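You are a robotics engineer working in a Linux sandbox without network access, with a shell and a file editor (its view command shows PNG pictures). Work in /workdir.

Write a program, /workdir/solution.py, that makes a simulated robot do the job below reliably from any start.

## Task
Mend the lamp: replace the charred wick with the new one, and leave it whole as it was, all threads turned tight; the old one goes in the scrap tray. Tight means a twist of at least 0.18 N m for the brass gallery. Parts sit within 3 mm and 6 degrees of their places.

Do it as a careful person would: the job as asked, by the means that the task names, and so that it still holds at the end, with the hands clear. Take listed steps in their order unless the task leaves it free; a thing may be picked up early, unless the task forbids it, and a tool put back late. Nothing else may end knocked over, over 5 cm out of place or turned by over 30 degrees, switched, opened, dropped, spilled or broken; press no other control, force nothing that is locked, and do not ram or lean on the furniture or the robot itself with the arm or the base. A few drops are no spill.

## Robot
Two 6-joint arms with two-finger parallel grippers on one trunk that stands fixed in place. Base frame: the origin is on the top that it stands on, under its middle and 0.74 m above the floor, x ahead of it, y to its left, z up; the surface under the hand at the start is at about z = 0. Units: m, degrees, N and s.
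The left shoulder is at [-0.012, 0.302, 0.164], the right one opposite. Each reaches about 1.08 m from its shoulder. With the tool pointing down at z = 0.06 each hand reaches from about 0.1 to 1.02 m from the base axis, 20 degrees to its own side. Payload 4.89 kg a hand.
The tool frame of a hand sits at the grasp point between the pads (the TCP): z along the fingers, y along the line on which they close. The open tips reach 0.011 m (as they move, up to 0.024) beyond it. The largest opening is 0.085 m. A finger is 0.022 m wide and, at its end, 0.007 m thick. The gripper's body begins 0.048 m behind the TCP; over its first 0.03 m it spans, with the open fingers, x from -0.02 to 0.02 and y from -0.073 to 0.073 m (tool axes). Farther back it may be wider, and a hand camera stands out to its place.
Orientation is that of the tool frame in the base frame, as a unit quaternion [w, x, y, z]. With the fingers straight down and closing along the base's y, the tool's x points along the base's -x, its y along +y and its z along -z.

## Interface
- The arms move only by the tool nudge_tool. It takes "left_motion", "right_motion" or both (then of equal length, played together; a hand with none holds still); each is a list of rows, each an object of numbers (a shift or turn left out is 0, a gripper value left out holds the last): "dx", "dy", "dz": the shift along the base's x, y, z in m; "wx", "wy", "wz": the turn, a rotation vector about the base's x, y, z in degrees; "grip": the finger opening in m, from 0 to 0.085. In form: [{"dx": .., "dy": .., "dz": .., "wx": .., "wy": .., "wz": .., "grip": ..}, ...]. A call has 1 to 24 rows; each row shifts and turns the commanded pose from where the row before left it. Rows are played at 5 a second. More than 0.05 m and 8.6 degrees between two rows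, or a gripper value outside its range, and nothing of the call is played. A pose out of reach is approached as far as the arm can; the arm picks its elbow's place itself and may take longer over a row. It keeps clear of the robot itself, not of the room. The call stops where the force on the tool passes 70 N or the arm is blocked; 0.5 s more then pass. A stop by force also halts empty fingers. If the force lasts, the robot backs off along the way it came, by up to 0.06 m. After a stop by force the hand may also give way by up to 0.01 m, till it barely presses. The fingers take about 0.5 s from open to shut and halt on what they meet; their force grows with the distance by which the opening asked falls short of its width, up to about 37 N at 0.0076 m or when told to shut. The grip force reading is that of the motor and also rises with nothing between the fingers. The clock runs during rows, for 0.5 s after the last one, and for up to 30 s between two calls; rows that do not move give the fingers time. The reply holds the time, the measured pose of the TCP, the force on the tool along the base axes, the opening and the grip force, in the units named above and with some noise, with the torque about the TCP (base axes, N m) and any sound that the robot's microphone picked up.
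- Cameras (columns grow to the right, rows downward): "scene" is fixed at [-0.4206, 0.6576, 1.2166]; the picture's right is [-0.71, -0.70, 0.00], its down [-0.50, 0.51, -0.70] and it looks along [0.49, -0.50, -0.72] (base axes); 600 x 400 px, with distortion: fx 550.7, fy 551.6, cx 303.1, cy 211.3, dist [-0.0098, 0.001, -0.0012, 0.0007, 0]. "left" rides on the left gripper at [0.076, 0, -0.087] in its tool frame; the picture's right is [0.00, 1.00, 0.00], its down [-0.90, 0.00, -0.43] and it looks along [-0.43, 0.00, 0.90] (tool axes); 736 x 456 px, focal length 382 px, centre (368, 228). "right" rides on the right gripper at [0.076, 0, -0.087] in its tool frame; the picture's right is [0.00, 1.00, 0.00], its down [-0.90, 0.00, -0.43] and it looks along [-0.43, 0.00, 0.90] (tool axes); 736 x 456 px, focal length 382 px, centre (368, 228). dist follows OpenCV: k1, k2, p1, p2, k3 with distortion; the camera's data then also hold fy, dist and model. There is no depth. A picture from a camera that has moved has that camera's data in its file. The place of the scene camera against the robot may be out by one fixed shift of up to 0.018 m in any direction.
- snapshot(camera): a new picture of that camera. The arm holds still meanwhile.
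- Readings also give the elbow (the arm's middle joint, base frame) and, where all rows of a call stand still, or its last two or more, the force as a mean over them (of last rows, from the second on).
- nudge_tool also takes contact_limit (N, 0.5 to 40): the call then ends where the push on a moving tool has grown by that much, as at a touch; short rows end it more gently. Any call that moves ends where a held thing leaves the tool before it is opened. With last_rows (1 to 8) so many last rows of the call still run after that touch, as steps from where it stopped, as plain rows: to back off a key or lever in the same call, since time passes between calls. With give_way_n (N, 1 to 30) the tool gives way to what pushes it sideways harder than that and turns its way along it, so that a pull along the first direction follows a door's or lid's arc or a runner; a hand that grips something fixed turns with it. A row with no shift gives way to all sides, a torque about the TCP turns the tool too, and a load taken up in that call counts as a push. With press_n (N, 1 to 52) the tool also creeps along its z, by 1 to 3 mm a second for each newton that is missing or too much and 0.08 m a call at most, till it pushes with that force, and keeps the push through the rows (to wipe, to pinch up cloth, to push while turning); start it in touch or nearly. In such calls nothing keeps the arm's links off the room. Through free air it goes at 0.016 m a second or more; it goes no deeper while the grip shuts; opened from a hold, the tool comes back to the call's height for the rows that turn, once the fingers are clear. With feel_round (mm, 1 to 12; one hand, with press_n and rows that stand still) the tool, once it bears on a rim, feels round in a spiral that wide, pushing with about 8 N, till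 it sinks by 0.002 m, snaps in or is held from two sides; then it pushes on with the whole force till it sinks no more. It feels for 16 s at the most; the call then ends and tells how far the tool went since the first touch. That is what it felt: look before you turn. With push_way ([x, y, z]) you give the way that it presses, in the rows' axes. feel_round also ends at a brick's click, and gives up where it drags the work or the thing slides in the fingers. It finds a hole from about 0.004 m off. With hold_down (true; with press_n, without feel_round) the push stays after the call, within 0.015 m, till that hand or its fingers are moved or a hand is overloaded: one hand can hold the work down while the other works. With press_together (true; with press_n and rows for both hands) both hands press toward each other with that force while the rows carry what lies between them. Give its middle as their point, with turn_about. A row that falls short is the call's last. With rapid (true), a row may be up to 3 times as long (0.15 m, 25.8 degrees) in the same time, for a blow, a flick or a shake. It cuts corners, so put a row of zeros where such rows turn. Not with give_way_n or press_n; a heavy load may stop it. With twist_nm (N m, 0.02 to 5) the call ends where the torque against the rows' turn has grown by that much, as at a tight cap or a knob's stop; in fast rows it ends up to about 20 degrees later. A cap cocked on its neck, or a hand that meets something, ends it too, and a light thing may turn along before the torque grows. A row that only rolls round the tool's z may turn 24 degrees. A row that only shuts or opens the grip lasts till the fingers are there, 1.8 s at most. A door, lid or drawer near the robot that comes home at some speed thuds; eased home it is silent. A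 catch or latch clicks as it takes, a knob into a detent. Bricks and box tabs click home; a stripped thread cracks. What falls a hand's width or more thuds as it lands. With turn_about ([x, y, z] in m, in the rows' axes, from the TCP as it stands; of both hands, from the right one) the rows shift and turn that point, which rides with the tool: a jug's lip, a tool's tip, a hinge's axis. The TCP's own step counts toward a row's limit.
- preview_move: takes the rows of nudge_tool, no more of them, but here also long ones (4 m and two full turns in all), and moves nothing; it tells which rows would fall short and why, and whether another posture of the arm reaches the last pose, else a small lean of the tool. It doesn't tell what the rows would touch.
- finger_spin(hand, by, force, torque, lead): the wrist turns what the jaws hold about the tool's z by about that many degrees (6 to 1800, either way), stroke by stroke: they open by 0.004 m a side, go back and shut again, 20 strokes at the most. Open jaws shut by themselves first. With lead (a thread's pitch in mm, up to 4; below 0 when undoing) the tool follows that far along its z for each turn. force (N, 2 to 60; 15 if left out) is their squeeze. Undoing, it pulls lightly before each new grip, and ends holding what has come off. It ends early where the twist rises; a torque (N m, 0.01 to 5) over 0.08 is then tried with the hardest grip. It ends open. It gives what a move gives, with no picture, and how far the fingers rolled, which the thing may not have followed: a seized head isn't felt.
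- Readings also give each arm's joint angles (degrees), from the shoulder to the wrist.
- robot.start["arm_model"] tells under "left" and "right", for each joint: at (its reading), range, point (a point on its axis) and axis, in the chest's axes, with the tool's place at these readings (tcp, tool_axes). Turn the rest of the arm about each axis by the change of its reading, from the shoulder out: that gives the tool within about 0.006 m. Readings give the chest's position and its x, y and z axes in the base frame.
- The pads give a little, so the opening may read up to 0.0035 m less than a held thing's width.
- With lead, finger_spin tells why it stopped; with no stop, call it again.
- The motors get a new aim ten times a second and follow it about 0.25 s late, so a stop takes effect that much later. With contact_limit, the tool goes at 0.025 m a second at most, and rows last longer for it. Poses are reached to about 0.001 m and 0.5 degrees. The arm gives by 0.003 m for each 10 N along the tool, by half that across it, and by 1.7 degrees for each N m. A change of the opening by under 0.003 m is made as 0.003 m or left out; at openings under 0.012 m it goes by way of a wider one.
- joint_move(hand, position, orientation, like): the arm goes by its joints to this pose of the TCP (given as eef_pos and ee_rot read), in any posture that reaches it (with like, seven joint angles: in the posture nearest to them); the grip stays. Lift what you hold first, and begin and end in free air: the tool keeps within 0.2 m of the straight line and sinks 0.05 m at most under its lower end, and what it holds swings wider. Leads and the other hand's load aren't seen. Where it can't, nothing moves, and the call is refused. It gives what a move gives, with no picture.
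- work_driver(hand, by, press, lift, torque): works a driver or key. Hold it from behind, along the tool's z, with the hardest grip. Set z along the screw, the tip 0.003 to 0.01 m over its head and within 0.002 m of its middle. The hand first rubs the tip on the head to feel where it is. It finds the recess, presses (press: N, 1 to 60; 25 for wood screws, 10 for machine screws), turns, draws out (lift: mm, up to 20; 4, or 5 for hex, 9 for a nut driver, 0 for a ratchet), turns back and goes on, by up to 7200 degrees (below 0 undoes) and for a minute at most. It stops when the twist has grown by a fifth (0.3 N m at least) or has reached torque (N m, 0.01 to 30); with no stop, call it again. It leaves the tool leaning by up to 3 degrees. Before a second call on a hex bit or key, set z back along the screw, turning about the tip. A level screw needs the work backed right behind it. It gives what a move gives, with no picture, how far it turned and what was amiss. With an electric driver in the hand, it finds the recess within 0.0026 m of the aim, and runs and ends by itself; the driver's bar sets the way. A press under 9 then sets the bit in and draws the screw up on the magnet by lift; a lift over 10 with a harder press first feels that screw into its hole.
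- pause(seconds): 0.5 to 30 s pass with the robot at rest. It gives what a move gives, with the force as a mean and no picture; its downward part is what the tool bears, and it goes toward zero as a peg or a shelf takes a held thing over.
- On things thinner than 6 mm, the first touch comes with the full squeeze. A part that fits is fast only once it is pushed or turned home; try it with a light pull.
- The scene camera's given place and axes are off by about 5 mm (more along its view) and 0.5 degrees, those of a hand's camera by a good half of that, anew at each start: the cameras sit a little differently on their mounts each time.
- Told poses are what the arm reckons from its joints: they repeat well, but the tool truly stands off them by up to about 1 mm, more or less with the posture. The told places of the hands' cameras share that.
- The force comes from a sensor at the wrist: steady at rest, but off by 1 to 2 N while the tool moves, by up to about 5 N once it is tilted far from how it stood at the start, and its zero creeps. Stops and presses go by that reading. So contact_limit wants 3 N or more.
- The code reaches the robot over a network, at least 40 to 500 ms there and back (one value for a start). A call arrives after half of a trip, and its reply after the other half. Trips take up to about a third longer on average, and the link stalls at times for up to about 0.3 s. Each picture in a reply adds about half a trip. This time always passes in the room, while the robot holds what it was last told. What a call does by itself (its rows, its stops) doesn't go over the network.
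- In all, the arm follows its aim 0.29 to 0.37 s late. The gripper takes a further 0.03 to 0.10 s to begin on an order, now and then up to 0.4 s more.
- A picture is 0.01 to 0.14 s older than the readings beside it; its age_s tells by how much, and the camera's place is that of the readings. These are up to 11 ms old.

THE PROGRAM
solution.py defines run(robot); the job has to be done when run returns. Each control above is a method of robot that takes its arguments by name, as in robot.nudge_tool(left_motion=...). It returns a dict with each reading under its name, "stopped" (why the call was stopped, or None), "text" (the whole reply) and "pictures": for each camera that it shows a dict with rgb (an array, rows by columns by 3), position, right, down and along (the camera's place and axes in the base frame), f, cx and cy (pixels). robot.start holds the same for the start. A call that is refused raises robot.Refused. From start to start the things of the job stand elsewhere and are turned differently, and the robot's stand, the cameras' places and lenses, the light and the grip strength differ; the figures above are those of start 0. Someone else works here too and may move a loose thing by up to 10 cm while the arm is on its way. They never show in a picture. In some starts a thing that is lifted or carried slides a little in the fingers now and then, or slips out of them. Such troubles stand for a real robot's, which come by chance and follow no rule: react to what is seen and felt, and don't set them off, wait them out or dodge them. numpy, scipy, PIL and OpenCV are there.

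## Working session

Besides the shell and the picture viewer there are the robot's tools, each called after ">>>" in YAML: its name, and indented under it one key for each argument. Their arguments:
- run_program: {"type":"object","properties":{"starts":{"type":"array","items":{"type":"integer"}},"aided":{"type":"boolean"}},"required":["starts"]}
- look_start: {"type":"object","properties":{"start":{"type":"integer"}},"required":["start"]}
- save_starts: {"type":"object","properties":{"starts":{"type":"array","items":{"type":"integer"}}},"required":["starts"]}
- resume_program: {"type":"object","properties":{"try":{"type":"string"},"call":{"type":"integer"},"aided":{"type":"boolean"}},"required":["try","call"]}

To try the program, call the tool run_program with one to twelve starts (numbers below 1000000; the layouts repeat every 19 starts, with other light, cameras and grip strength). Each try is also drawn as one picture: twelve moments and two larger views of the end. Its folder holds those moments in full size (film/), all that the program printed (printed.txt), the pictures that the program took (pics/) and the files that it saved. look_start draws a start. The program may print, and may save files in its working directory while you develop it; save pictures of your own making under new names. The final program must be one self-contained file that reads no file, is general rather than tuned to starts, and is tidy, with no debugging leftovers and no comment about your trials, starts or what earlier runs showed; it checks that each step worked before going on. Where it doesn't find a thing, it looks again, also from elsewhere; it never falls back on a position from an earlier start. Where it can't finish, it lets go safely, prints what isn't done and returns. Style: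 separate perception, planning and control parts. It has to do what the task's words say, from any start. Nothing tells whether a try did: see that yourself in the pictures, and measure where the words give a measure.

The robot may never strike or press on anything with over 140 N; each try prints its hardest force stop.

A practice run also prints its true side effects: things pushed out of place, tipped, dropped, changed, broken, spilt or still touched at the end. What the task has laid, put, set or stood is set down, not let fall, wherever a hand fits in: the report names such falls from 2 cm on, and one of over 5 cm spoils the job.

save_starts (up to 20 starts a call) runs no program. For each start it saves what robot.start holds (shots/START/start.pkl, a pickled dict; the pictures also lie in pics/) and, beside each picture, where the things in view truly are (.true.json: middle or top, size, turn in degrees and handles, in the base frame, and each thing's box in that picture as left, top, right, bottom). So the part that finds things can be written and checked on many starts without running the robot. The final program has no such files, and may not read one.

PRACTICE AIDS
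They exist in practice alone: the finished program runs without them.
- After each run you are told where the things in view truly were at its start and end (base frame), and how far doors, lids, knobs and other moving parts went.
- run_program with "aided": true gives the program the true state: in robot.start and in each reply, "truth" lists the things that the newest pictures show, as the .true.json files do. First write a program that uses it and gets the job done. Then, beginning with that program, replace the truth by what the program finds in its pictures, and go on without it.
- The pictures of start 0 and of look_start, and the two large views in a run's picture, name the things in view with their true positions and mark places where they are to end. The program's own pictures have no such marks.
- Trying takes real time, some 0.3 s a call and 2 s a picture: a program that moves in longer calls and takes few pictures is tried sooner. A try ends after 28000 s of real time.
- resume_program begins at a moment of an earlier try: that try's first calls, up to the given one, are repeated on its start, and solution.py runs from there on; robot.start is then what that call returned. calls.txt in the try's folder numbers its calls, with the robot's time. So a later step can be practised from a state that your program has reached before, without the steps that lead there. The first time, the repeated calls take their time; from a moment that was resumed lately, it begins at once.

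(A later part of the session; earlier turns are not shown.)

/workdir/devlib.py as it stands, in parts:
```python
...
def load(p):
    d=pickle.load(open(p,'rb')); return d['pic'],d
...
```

```bash
cd /workdir; for r in runs/019_*; do echo $r; grep -B1 -A2 "press_n': 22" $r/printed.txt | cut -c1-170 | head -4; done; sed -n 231,330p runs/018_start58/printed.txt | grep -v "n=2 " | cut -c1-200 | head -40
```

```text
runs/019_start57
   #94 t=188 n=1 d=[0 0 0 0] 0.044-> [150.1 -49.3 122.3] F [-0.9, -0.8, -0.2] Tz 0.01 op 0.0536 24.0  
   #95 t=193 n=20 d=[ 0.  0.  0. 50.] {'press_n': 22.0}-> [149.3 -48.9 105.3] F [-7.7, -4.0, 22.6] Tz -0.17 op 0.0532 24.3  
   #96 t=198 n=17 d=[  0.     0.     0.   250.42] {'press_n': 5.0}-> [150.8 -49.4 106.8] F [0.9, -2.2, 5.0] Tz -0.05 op 0.0532 23.4  
   #97 t=199 n=1 d=[0 0 0 0] 0.0672-> [150.8 -49.4 106.7] F [-1.2, -0.3, -1.1] Tz -0.01 op 0.068 0.0  
runs/019_start59
   #94 t=171 n=1 d=[0 0 0 0] 0.044-> [150.9 100.2 122.1] F [0.1, -0.9, 0.9] Tz 0.02 op 0.0538 32.1  
   #95 t=175 n=20 d=[ 0.  0.  0. 50.] {'press_n': 22.0}-> [149.8 100.3 117.2] F [-4.8, -4.6, 21.3] Tz -0.07 op 0.0541 32.5  
   #96 t=180 n=17 d=[  0.     0.     0.   250.41] {'press_n': 5.0}-> [151.9 100.4 118.8] F [2.7, 0.0, 5.1] Tz -0.06 op 0.0541 32.4  
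   #97 t=181 n=1 d=[0 0 0 0] 0.06810000000000001-> [151.9 100.4 118.7] F [0.2, 0.1, -0.2] Tz -0.02 op 0.0678 0.1  
runs/019_start60
   #94 t=163 n=1 d=[0 0 0 0] 0.044-> [149.9 100.3 122.2] F [0.4, 0.5, 1.5] Tz 0.01 op 0.0536 34.5  
   #95 t=168 n=20 d=[ 0.  0.  0. 50.] {'press_n': 22.0}-> [149.3 100.5 117.6] F [-4.8, -3.8, 21.4] Tz -0.05 op 0.0536 35.5  
   #96 t=172 n=17 d=[  0.     0.     0.   250.17] {'press_n': 5.0}-> [150.4 100.5 119.1] F [2.2, -0.2, 5.2] Tz -0.04 op 0.0536 34.8  
   #97 t=174 n=1 d=[0 0 0 0] 0.06760000000000001-> [150.4 100.5 119.1] F [0.2, -0.4, 0.0] Tz 0.01 op 0.0681 0.1  
runs/019_start61
   #94 t=170 n=1 d=[0 0 0 0] 0.044-> [150.4 -99.  121.9] F [-0.1, 0.0, 1.7] Tz 0.01 op 0.054 27.4  
   #95 t=175 n=20 d=[ 0.  0.  0. 50.] {'press_n': 22.0}-> [149.4 -98.6 112.1] F [-7.0, -1.4, 21.6] Tz -0.05 op 0.0536 26.1  
   #96 t=179 n=17 d=[  0.     0.     0.   249.98] {'press_n': 5.0}-> [151.5 -99.2 113.6] F [3.2, 0.0, 5.2] Tz -0.05 op 0.0536 26.4  
   #97 t=180 n=1 d=[0 0 0 0] 0.06760000000000001-> [151.5 -99.2 113.6] F [-0.6, 0.5, -0.1] Tz -0.01 op 0.068 0.0  
runs/019_start62
   #94 t=188 n=1 d=[0 0 0 0] 0.044-> [150.    0.4 122.4] F [0.0, -0.5, 1.0] Tz 0.0 op 0.0536 25.9  
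   #95 t=193 n=20 d=[ 0.  0.  0. 50.] {'press_n': 22.0}-> [149.2   0.7 114.6] F [-5.3, -4.9, 21.0] Tz -0.06 op 0.0536 26.4  
   #96 t=198 n=17 d=[  0.     0.     0.   250.22] {'press_n': 5.0}-> [150.8   0.5 115.9] F [3.3, -0.4, 4.7] Tz -0.04 op 0.0536 26.3  
   #97 t=199 n=1 d=[0 0 0 0] 0.06760000000000001-> [150.8   0.5 115.9] F [0.7, -0.2, -0.1] Tz 0.01 op 0.0679 0.1  
runs/019_start63
   #94 t=201 n=1 d=[0 0 0 0] 0.044-> [150.3 100.8 122.1] F [-0.6, 0.2, 1.1] Tz -0.02 op 0.0536 29.4  
   #95 t=206 n=20 d=[ 0.  0.  0. 50.] {'press_n': 22.0}-> [149.6 101.  117.6] F [-5.8, -5.2, 24.1] Tz -0.08 op 0.054 29.9  
   #96 t=210 n=17 d=[  0.    0.    0.  250.3] {'press_n': 5.0}-> [151.1 100.7 119. ] F [2.9, 1.7, 2.7] Tz -0.06 op 0.054 29.9  
   #97 t=212 n=1 d=[0 0 0 0] 0.068-> [151.1 100.6 119. ] F [0.0, 0.4, -0.2] Tz -0.01 op 0.068 0.1  
runs/019_start64
   #94 t=172 n=1 d=[0 0 0 0] 0.044-> [149.6   0.1 122.5] F [-2.0, -1.3, 1.8] Tz -0.03 op 0.0537 32.7  
   #95 t=177 n=20 d=[ 0.  0.  0. 50.] {'press_n': 22.0}-> [148.3   0.4 117.9] F [-9.5, -2.1, 20.9] Tz -0.09 op 0.0537 33.0  
   #96 t=181 n=17 d=[  0.     0.     0.   250.13] {'press_n': 5.0}-> [151.7  -0.1 119.5] F [4.4, -0.3, 3.0] Tz -0.05 op 0.0537 32.9  
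   #97 t=183 n=1 d=[0 0 0 0] 0.0677-> [152.1  -0.1 119.3] F [-0.6, 0.7, 0.0] Tz -0.03 op 0.068 0.0  
runs/019_start65
   #95 t=187 n=1 d=[0 0 0 0] 0.044-> [149.1 100.7 122.6] F [0.5, -0.5, 1.2] Tz 0.03 op 0.0536 34.8  
   #96 t=192 n=20 d=[ 0.  0.  0. 50.] {'press_n': 22.0}-> [148.4 101.  117.9] F [-1.5, -4.1, 21.2] Tz -0.03 op 0.0536 36.1  
   #97 t=196 n=17 d=[  0.     0.     0.   250.21] {'press_n': 5.0}-> [149.9 101.  119.4] F [2.2, 1.0, 5.5] Tz -0.03 op 0.0536 35.4  
   #98 t=198 n=1 d=[0 0 0 0] 0.06760000000000001-> [149.9 100.9 119.4] F [-0.3, -0.2, 0.3] Tz 0.01 op 0.068 0.0  
runs/019_start66
   #94 t=186 n=1 d=[0 0 0 0] 0.044-> [149.4   0.5 122.5] F [-0.6, -0.7, 0.2] Tz 0.02 op 0.0536 33.2  
   #95 t=191 n=20 d=[ 0.  0.  0. 50.] {'press_n': 22.0}-> [148.6   0.6 117.8] F [-6.6, -4.1, 22.3] Tz -0.06 op 0.0536 34.1  
   #96 t=195 n=17 d=[  0.    0.    0.  250.3] {'press_n': 5.0}-> [150.7   0.5 119.3] F [2.2, -1.3, 4.7] Tz -0.04 op 0.0536 33.4  
   #97 t=197 n=1 d=[0 0 0 0] 0.06760000000000001-> [150.7   0.5 119.3] F [0.2, 0.0, -0.1] Tz 0.0 op 0.0676 0.1  
runs/019_start67
   #94 t=171 n=1 d=[0 0 0 0] 0.044-> [150.2  -0.5 121.9] F [-0.2, -0.6, 2.0] Tz 0.03 op 0.0536 33.7  
   #95 t=176 n=20 d=[ 0.  0.  0. 50.] {'press_n': 22.0}-> [149.7  -0.1 117.2] F [-6.2, -0.9, 22.3] Tz -0.08 op 0.0536 34.1  
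   #96 t=180 n=17 d=[  0.     0.     0.   250.18] {'press_n': 5.0}-> [150.6  -0.2 118.7] F [-0.8, -0.6, 5.8] Tz -0.06 op 0.0536 33.7  
   #97 t=181 n=1 d=[0 0 0 0] 0.06760000000000001-> [150.6  -0.2 118.7] F [0.0, 0.0, 0.2] Tz -0.01 op 0.0676 0.0  
runs/019_start68
   #96 t=201 n=1 d=[0 0 0 0] 0.044-> [150.5   0.  122.1] F [1.0, -0.6, 1.7] Tz -0.02 op 0.0536 36.2  
   #97 t=206 n=20 d=[ 0.  0.  0. 50.] {'press_n': 22.0}-> [149.8   0.4 117.8] F [-3.1, -5.6, 22.3] Tz -0.06 op 0.0536 36.4  
   #98 t=210 n=17 d=[  0.    0.    0.  250.2] {'press_n': 5.0}-> [151.1   0.4 119.5] F [2.9, -1.2, 6.5] Tz -0.05 op 0.0536 36.0  
   #99 t=212 n=1 d=[0 0 0 0] 0.06760000000000001-> [151.1   0.4 119.4] F [-0.1, 0.2, 0.5] Tz -0.01 op 0.0677 0.0  
runs/019_start69
   #94 t=172 n=1 d=[0 0 0 0] 0.044-> [150.3   0.5 122.4] F [-0.6, 0.4, 1.5] Tz 0.0 op 0.0536 28.7  
   #95 t=176 n=20 d=[ 0.  0.  0. 50.] {'press_n': 22.0}-> [149.9   0.1 105.4] F [-6.4, -3.6, 22.2] Tz -0.12 op 0.0541 30.5  
   #96 t=181 n=17 d=[  0.     0.     0.   250.39] {'press_n': 5.0}-> [150.9   0.3 106.6] F [-0.3, -0.9, 5.9] Tz -0.05 op 0.0541 30.4  
   #97 t=182 n=1 d=[0 0 0 0] 0.06810000000000001-> [150.9   0.3 106.6] F [-0.1, 0.0, 0.1] Tz -0.01 op 0.0683 0.2  
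   #223 t=389 n=1 d=[0 0 0 0] 0.06760000000000001-> [148.9  -1.3 128.4] F [0.4, -0.1, 0.4] Tz 0.01 op 0.0681 0.1  
   #225 t=394 n=13 d=[-0.44 -0.22 -0.3  90.07] -> [149.2  -0.3 128.1] F [0.8, 1.0, 0.8] Tz 0.02 op 0.0681 0.0  
   #230 t=399 n=1 d=[0 0 0 0] 0.044-> [148.6  -1.5 128.2] F [1.1, 0.1, 1.5] Tz 0.01 op 0.0536 38.6  
   #231 t=405 n=24 d=[   0.      0.      0.   -242.31] {'press_n': 10.0, 'twist_nm': 0.13}-> [148.9  -1.4 126.7] F [-0.9, -3.1, 10.8] Tz 0.05 op 0.0536 38.8  
   #232 t=407 n=5 d=[  0.     0.     0.   -57.69] {'press_n': 10.0, 'twist_nm': 0.13}-> [148.9  -1.4 126.4] F [-0.6, -1.6, 7.9] Tz 0.06 op 0.0536 39.1  
   #233 t=408 n=1 d=[0 0 0 0] 0.06760000000000001-> [148.8  -1.4 126.3] F [0.1, 0.4, -0.4] Tz 0.02 op 0.0681 0.0  
   #235 t=415 n=24 d=[  0.04  -0.07   1.73 189.56] -> [149.6  -0.7 125.2] F [0.1, -0.3, -0.1] Tz 0.01 op 0.0681 0.1  
   #236 t=419 n=15 d=[  0.02  -0.04   1.01 110.58] -> [149.2  -0.2 126.8] F [-0.2, -0.3, 0.1] Tz 0.0 op 0.0681 0.1  
   #241 t=424 n=1 d=[0 0 0 0] 0.044-> [149.4  -0.8 127. ] F [1.4, -4.0, 0.9] Tz 0.01 op 0.0536 39.4  
   #242 t=430 n=24 d=[   0.      0.      0.   -242.31] {'press_n': 10.0, 'twist_nm': 0.13}-> [147.8  -0.7 125.6] F [-4.8, -4.3, 8.8] Tz 0.05 op 0.0536 39.4  
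   #243 t=432 n=5 d=[  0.     0.     0.   -57.69] {'press_n': 10.0, 'twist_nm': 0.13}-> [148.4  -0.2 125.4] F [-2.7, -1.9, 7.6] Tz 0.05 op 0.0536 39.6  
   #244 t=433 n=1 d=[0 0 0 0] 0.06760000000000001-> [148.3  -0.2 125.3] F [0.9, -0.4, -0.9] Tz 0.01 op 0.0681 0.0  
   #246 t=440 n=24 d=[ -0.28  -0.01   2.32 189.56] -> [149.8  -0.4 123.5] F [0.8, 0.0, -0.5] Tz 0.0 op 0.0681 0.0  
   #247 t=444 n=15 d=[ -0.16  -0.01   1.35 110.58] -> [149.8  -0.6 124.9] F [0.3, 0.2, 0.1] Tz 0.0 op 0.0681 0.0  
   #252 t=449 n=1 d=[0 0 0 0] 0.044-> [148.4  -1.3 125. ] F [-0.3, -0.5, 1.3] Tz 0.03 op 0.0541 40.2  
   #253 t=455 n=24 d=[   0.      0.      0.   -242.31] {'press_n': 10.0, 'twist_nm': 0.13}-> [148.2  -1.1 123.7] F [-0.1, -2.7, 8.5] Tz 0.05 op 0.0541 40.4  
   #254 t=456 n=5 d=[  0.     0.     0.   -57.69] {'press_n': 10.0, 'twist_nm': 0.13}-> [148.3  -1.  123.4] F [-0.4, -1.5, 8.3] Tz 0.05 op 0.0541 40.1  
   #255 t=458 n=1 d=[0 0 0 0] 0.06810000000000001-> [148.3  -1.  123.3] F [0.6, 0.5, -0.4] Tz 0.0 op 0.0681 0.1  
   #257 t=464 n=24 d=[ -0.03   0.12   2.28 189.56] -> [149.4  -0.9 121.7] F [0.9, -0.6, -0.1] Tz 0.02 op 0.0681 0.0  
   #258 t=468 n=15 d=[ -0.02   0.07   1.33 110.58] -> [149.3  -0.2 123.4] F [0.8, 0.0, -0.1] Tz 0.01 op 0.0681 0.1  
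   #263 t=474 n=1 d=[0 0 0 0] 0.044-> [149.6  -0.8 122.6] F [0.2, -2.5, 1.7] Tz 0.01 op 0.0536 38.7  
   #264 t=480 n=24 d=[   0.      0.      0.   -242.31] {'press_n': 10.0, 'twist_nm': 0.13}-> [147.7  -2.1 121.7] F [2.7, -4.5, -0.2] Tz -0.2 op 0.0536 38.2 stopped in row 19 (right hand): the torque g
   #265 t=481 n=1 d=[0 0 0 0] 0.06760000000000001-> [147.8  -2.3 121.6] F [1.3, 0.0, -0.4] Tz 0.0 op 0.0676 0.1  
   #267 t=485 n=11 d=[ 0.46 -1.32 -0.4  77.61] -> [148.2  -0.2 122.1] F [0.2, 0.3, -0.1] Tz 0.01 op 0.0676 0.0  
   #272 t=491 n=1 d=[0 0 0 0] 0.044-> [148.3  -1.  123. ] F [0.5, -0.6, 0.1] Tz -0.01 op 0.0536 39.7  
   #273 t=493 n=24 d=[  0.   0.   0. -40.] {'press_n': 22.0, 'twist_nm': 0.3}-> [148.4  -1.  122.9] F [0.2, -1.0, 2.0] Tz -0.17 op 0.0536 39.9 stopped in row 7 (right hand): the torque grew by the amo
tight 1067.9221521064187 6.000229660962816 True [ 0.13  0.11 -0.17]
   #274 t=494 n=1 d=[0 0 0 0] 0.06760000000000001-> [148.4  -1.  122.9] F [0.2, -0.2, -0.3] Tz 0.02 op 0.0681 0.1  
   #275 t=496 n=7 d=[ 0.  0. 60.  0.] -> [148.4  -1.1 182.8] F [0.7, -0.2, 0.4] Tz 0.01 op 0.0681 0.0  
   #276 t=498 n=1 d=[0 0 0 0] 0.085-> [148.5  -1.  182.9] F [0.6, -0.3, 0.2] Tz 0.01 op 0.0849 0.0  
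  lamp [148.71  -1.12  -0.09] change 0.7
seated gallery [-0.11  0.29  0.09] 0.5341622965444246 0.8185714285714286
>> take thimble
   #278 preview every row is in reach
  chose [ 384.67 -359.59   41.5 ] roll -2 lean 0 rest [0.42 0.5  0.5 ]
   #279 t=500 n=1 d=[0 0 0 0] 0.038-> [148.5  -1.  182.9] F [0.5, -0.1, 0.2] Tz 0.01 op 0.0375 0.0  
   #280 t=505 n=22 d=[ 236.17 -358.59    8.6  -129.49] -> [ 384.8 -360.   191.4] F [-0.2, 0.7, -0.2] Tz 0.0 op 0.0375 0.0  
  loose thimble [ 384.28 -359.26   -0.01] change 0.5
   #282 t=507 n=5 d=[ -0.52   0.74 -89.91   0.17] -> [ 383.8 -358.7  101.4] F [0.5, -0.7, -0.8] Tz 0.03 op 0.0375 0.0  
  loose thimble [ 384.46 -359.57    0.01] change 0.4
```

```bash
cd /workdir; ls runs/019_start62; python - <<'E'
import pickle
s,log=pickle.load(open('runs/019_start62/log.pkl','rb'))
for n,kw,r in log:
    if r.get('stopped') and 'left' in r['stopped']:
        print(r['text'][:1500]); print([k for k in r]); print(r['truth'])
E
grep -B12 -A12 "slipped" runs/019_start62/printed.txt | cut -c1-200 | head -50
```

```text
calls.txt
film
film.png
log.pkl
pics
printed.txt
solution.py
time_s: 699.1
left_eef_pos: [0.4197, 0.4996, 0.5002]
left_ee_rot: [0.001, 0.707, 0.707, -0.001]
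left_contact_force: [0.1, -0.1, 0.0]
left_ft_torque: [0.05, -0.02, 0.03]
left_opening: 0.0853
left_grip_force: 0.0
left_joint angles: [-33.9, -15.1, 0.0, 79.7, 64.6, 89.9, -123.9]
left_elbow: [-0.0278, 0.3518, 0.5739]
right_eef_pos: [0.1482, -0.0015, 0.1703]
right_ee_rot: [0.0, 0.967, 0.256, 0.002]
right_contact_force: [0.7, 0.7, -0.5]
right_ft_torque: [-0.1, 0.09, 0.02]
right_opening: 0.0441
right_grip_force: 0.1
right_joint angles: [59.9, -6.1, 0.0, 122.6, 116.6, 90.1, -149.8]
right_elbow: [0.0311, -0.4561, 0.587]
right joints allow a turn about the tool's z of: [320.0, -20.0]
chest position: [0.0, 0.0001, 0.164]
chest axes: [[1.0, 0.0, 0.0], [0.0, 1.0, 0.0], [0.0, 0.0, 1.0]]
head pan, tilt: [-0.7, 60.0]
stopped in row 9 (right hand): the held thing left the tool; the commanded pose is now the measured one
['stopped', 'text', 'time_s', 'left_eef_pos', 'left_ee_rot', 'left_contact_force', 'left_ft_torque', 'left_opening', 'left_grip_force', 'left_joint angles', 'left_elbow', 'right_eef_pos', 'right_ee_rot', 'right_contact_force', 'right_ft_torque', 'right_opening', 'right_grip_force', 'right_joint angles', 'right_elbow', "right joints allow a turn about the tool's z of", 'chest position', 'chest axes', 'head pan, tilt', 'stopped in row 9 (right hand)', 'truth']
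[{'name': 'new wick', 'centre': [0.149, -0.002, 0.103], 'size': [0.024, 0.024, 0.036], 'yaw': -161.0, 'tilt': 0, 'foot_top_z': [0.085, 0.121]}, {'name': 'perforated thimble', 'centre': [0.236, 0.165, 0.015], 'size': [0.026, 0.026, 0.03], 'yaw': -89.0, 'tilt': 0, 'foot_top_z': [0.0, 0.03]}, {'name': 'glass chimney', 'centre': [0.295, -0.121, 0.068], 'size': [0.06, 0.058, 0.135], 'yaw': -177.0, 'tilt': 0, 'foot_top_z': [0.0, 0.135]}, {'name': 'green shade', 'centre': [0.445, -0.165, 0.044], 'size': [0.144, 0.142, 0.088], 'yaw': 165.0, 'tilt': 0, 'foot_top_z': [0.0, 0.088]}, {'name': 'brass gallery', 'centre': [0.148, -0.002, 0.113], 'size': [0.054, 0.054, 0.042], 'yaw': -67.0, 'tilt': 0, 'foot_top_z': [0.091, 0.134]}, {'name': 'scrap tray', 'top': [0.272, -0.298, 0.004], 'size': [0.12, 0.09], 'yaw': -127.0}, {'name': 'oil lamp font', 'centre': [0.148, -0.002, 0.065], 'size': [0.156, 0.154, 0.13], 'yaw': -89.0, 'tilt': 0, 'foot_top_z': [0.0, 0.13]}, {'name': 'leaflet', 'centre': [0.416, 0.206, 0.133], 'size': [0.42, 0.193, 0.265], 'yaw': -93.0, 'tilt': 0, 'foot_top_z': [0.0, 0.265]}, {'name': 'scrap tray', 'centre': [0.272, -0.298, 0.013], 'size': [0.13, 0.1, 0.025], 'yaw': -127.0, 'tilt': 0, 'foot_top_z': [0.0, 0.025]}]
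   #305 t=670 n=1 d=[0 0 0 0] 0.06760000000000001-> [148.4  -1.7 126.7] F [0.7, 0.4, 0.0] Tz 0.0 op 0.0676 0.0  
   #306 t=675 n=17 d=[   0.     0.     0.  -299.9] -> [148.8  -1.7 124.8] F [0.7, 0.2, -0.1] Tz 0.02 op 0.0676 0.1  
   #307 t=676 n=2 d=[ 0.1  -0.1   1.6   0.01] -> [148.7  -1.7 127. ] F [0.6, 0.6, 0.1] Tz 0.01 op 0.0676 0.0  
   #308 t=677 n=1 d=[0 0 0 0] 0.044-> [148.   -1.8 126.8] F [-1.9, 0.0, 0.8] Tz 0.0 op 0.0539 28.6  
   #309 t=682 n=20 d=[  0.    0.    0.  299.9] {'press_n': 5.0}-> [148.5  -1.5 128.4] F [0.1, -3.1, 5.2] Tz -0.03 op 0.0539 28.7  
   #310 t=684 n=1 d=[0 0 0 0] 0.0679-> [148.6  -1.6 128.4] F [0.7, 0.6, -0.3] Tz 0.02 op 0.0679 0.1  
   #311 t=689 n=17 d=[   0.      0.      0.   -299.93] -> [148.5  -2.  126.5] F [1.1, 0.3, 0.3] Tz 0.03 op 0.0679 0.0  
   #312 t=690 n=2 d=[0.   0.1  1.5  0.03] -> [148.3  -1.8 128.4] F [0.8, 0.6, -0.4] Tz 0.01 op 0.0679 0.2  
   #313 t=691 n=1 d=[0 0 0 0] 0.044-> [148.3  -1.9 128.5] F [0.5, 0.6, 0.1] Tz 0.01 op 0.0536 27.5  
   #314 t=696 n=20 d=[  0.     0.     0.   299.73] {'press_n': 5.0}-> [148.4  -1.8 128.4] F [-0.4, -0.1, 5.2] Tz -0.02 op 0.0536 27.4  
EVENT #315 t=699 SLIDE brass gallery [ 0.38  0.49 15.4 ] -> [-0.64  0.28 57.3 ] tilt 0 at [ 0.15 -0.    0.17]
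   #315 t=699 n=9 d=[ 0.   0.  43.1  0. ] {'contact_limit': 4.6}-> [148.2  -1.5 170.3] F [0.7, 0.7, -0.5] Tz 0.02 op 0.0441 0.1 stopped in row 9 (right hand): the held thing left the tool; the command
TROUBLE the gallery slipped out of the fingers
the gallery slipped out of the fingers; trying again
>> recover gallery
   #316 t=701 n=1 d=[0 0 0 0] 0.074-> [148.2  -1.5 170.2] F [0.6, 1.0, -0.7] Tz 0.01 op 0.0739 0.2  
   #317 t=704 n=9 d=[ 0.  0. 80.  0.] -> [148.1  -1.7 250. ] F [0.5, 0.6, -0.3] Tz 0.02 op 0.0739 0.1  
   #318 t=705 n=1 d=[0 0 0 0] 0.085-> [148.1  -1.6 250. ] F [0.5, 0.4, -0.2] Tz 0.01 op 0.0853 0.1  
in seat? [-1.05 -1.12  3.36] 0.24837832378034178 0.6940726577437859
>> take gallery
   #320 t=706 n=1 d=[0 0 0 0] 0.085-> [148.1  -1.6 250. ] F [0.5, 0.6, -0.3] Tz 0.01 op 0.0853 0.1  
   #321 t=711 n=18 d=[  0.5    0.1  -68.3  -89.87] -> [149.4  -1.3 182.3] F [0.4, -0.1, -0.3] Tz 0.03 op 0.0853 0.0  
  lamp [148.25  -2.    -0.37] change 0.7
   #323 t=715 n=12 d=[   0.      0.      0.   -209.95] -> [149.4  -1.2 182.3] F [0.4, 0.8, 0.3] Tz 0.02 op 0.0853 0.1  
   #324 t=716 n=1 d=[0 0 0 0] 0.074-> [149.4  -1.1 182.2] F [0.5, 0.7, 0.4] Tz 0.01 op 0.0739 0.1  
   #325 t=718 n=2 d=[ -0.6  -0.6 -18.3   0. ] -> [148.2  -2.3 163.6] F [0.8, 0.8, 0.8] Tz 0.03 op 0.0739 0.1  
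--
   #347 t=773 n=2 d=[ 0.1   0.   -1.    0.02] -> [147.5  -2.3 117.9] F [0.6, 0.6, 0.1] Tz 0.02 op 0.0679 0.0  
TROUBLE the right hand did not get where it was sent
the right hand did not get where it was sent; trying again
>> recover gallery
   #348 t=774 n=1 d=[0 0 0 0] 0.074-> [147.5  -2.3 117.8] F [0.7, 0.4, 0.2] Tz 0.02 op 0.0739 0.2  
   #349 t=777 n=9 d=[ 0.  0. 80.  0.] -> [147.4  -3.2 198.2] F [0.8, 1.1, 0.1] Tz 0.01 op 0.0739 0.1  
   #350 t=778 n=1 d=[0 0 0 0] 0.085-> [147.4  -3.1 198.1] F [0.8, 0.6, -0.6] Tz 0.0 op 0.0853 0.1  
in seat? [-1.79 -0.98  1.4 ] 0.6145348579713493 0.6981424148606811
TROUBLE the gallery could not be dealt with
Not done: the gallery could not be dealt with.
mount [ 2.66 -0.87 -2.45 -0.07  0.05  0.02] cpu 20
                                                                                                                                                                                                        
EVENTS 2 TROUBLES ['#99 the right hand did not get where it was sent', '#207 the right hand did not get where it was sent', '#249 the right hand did not get where it was sent', '#291 the right hand di
```

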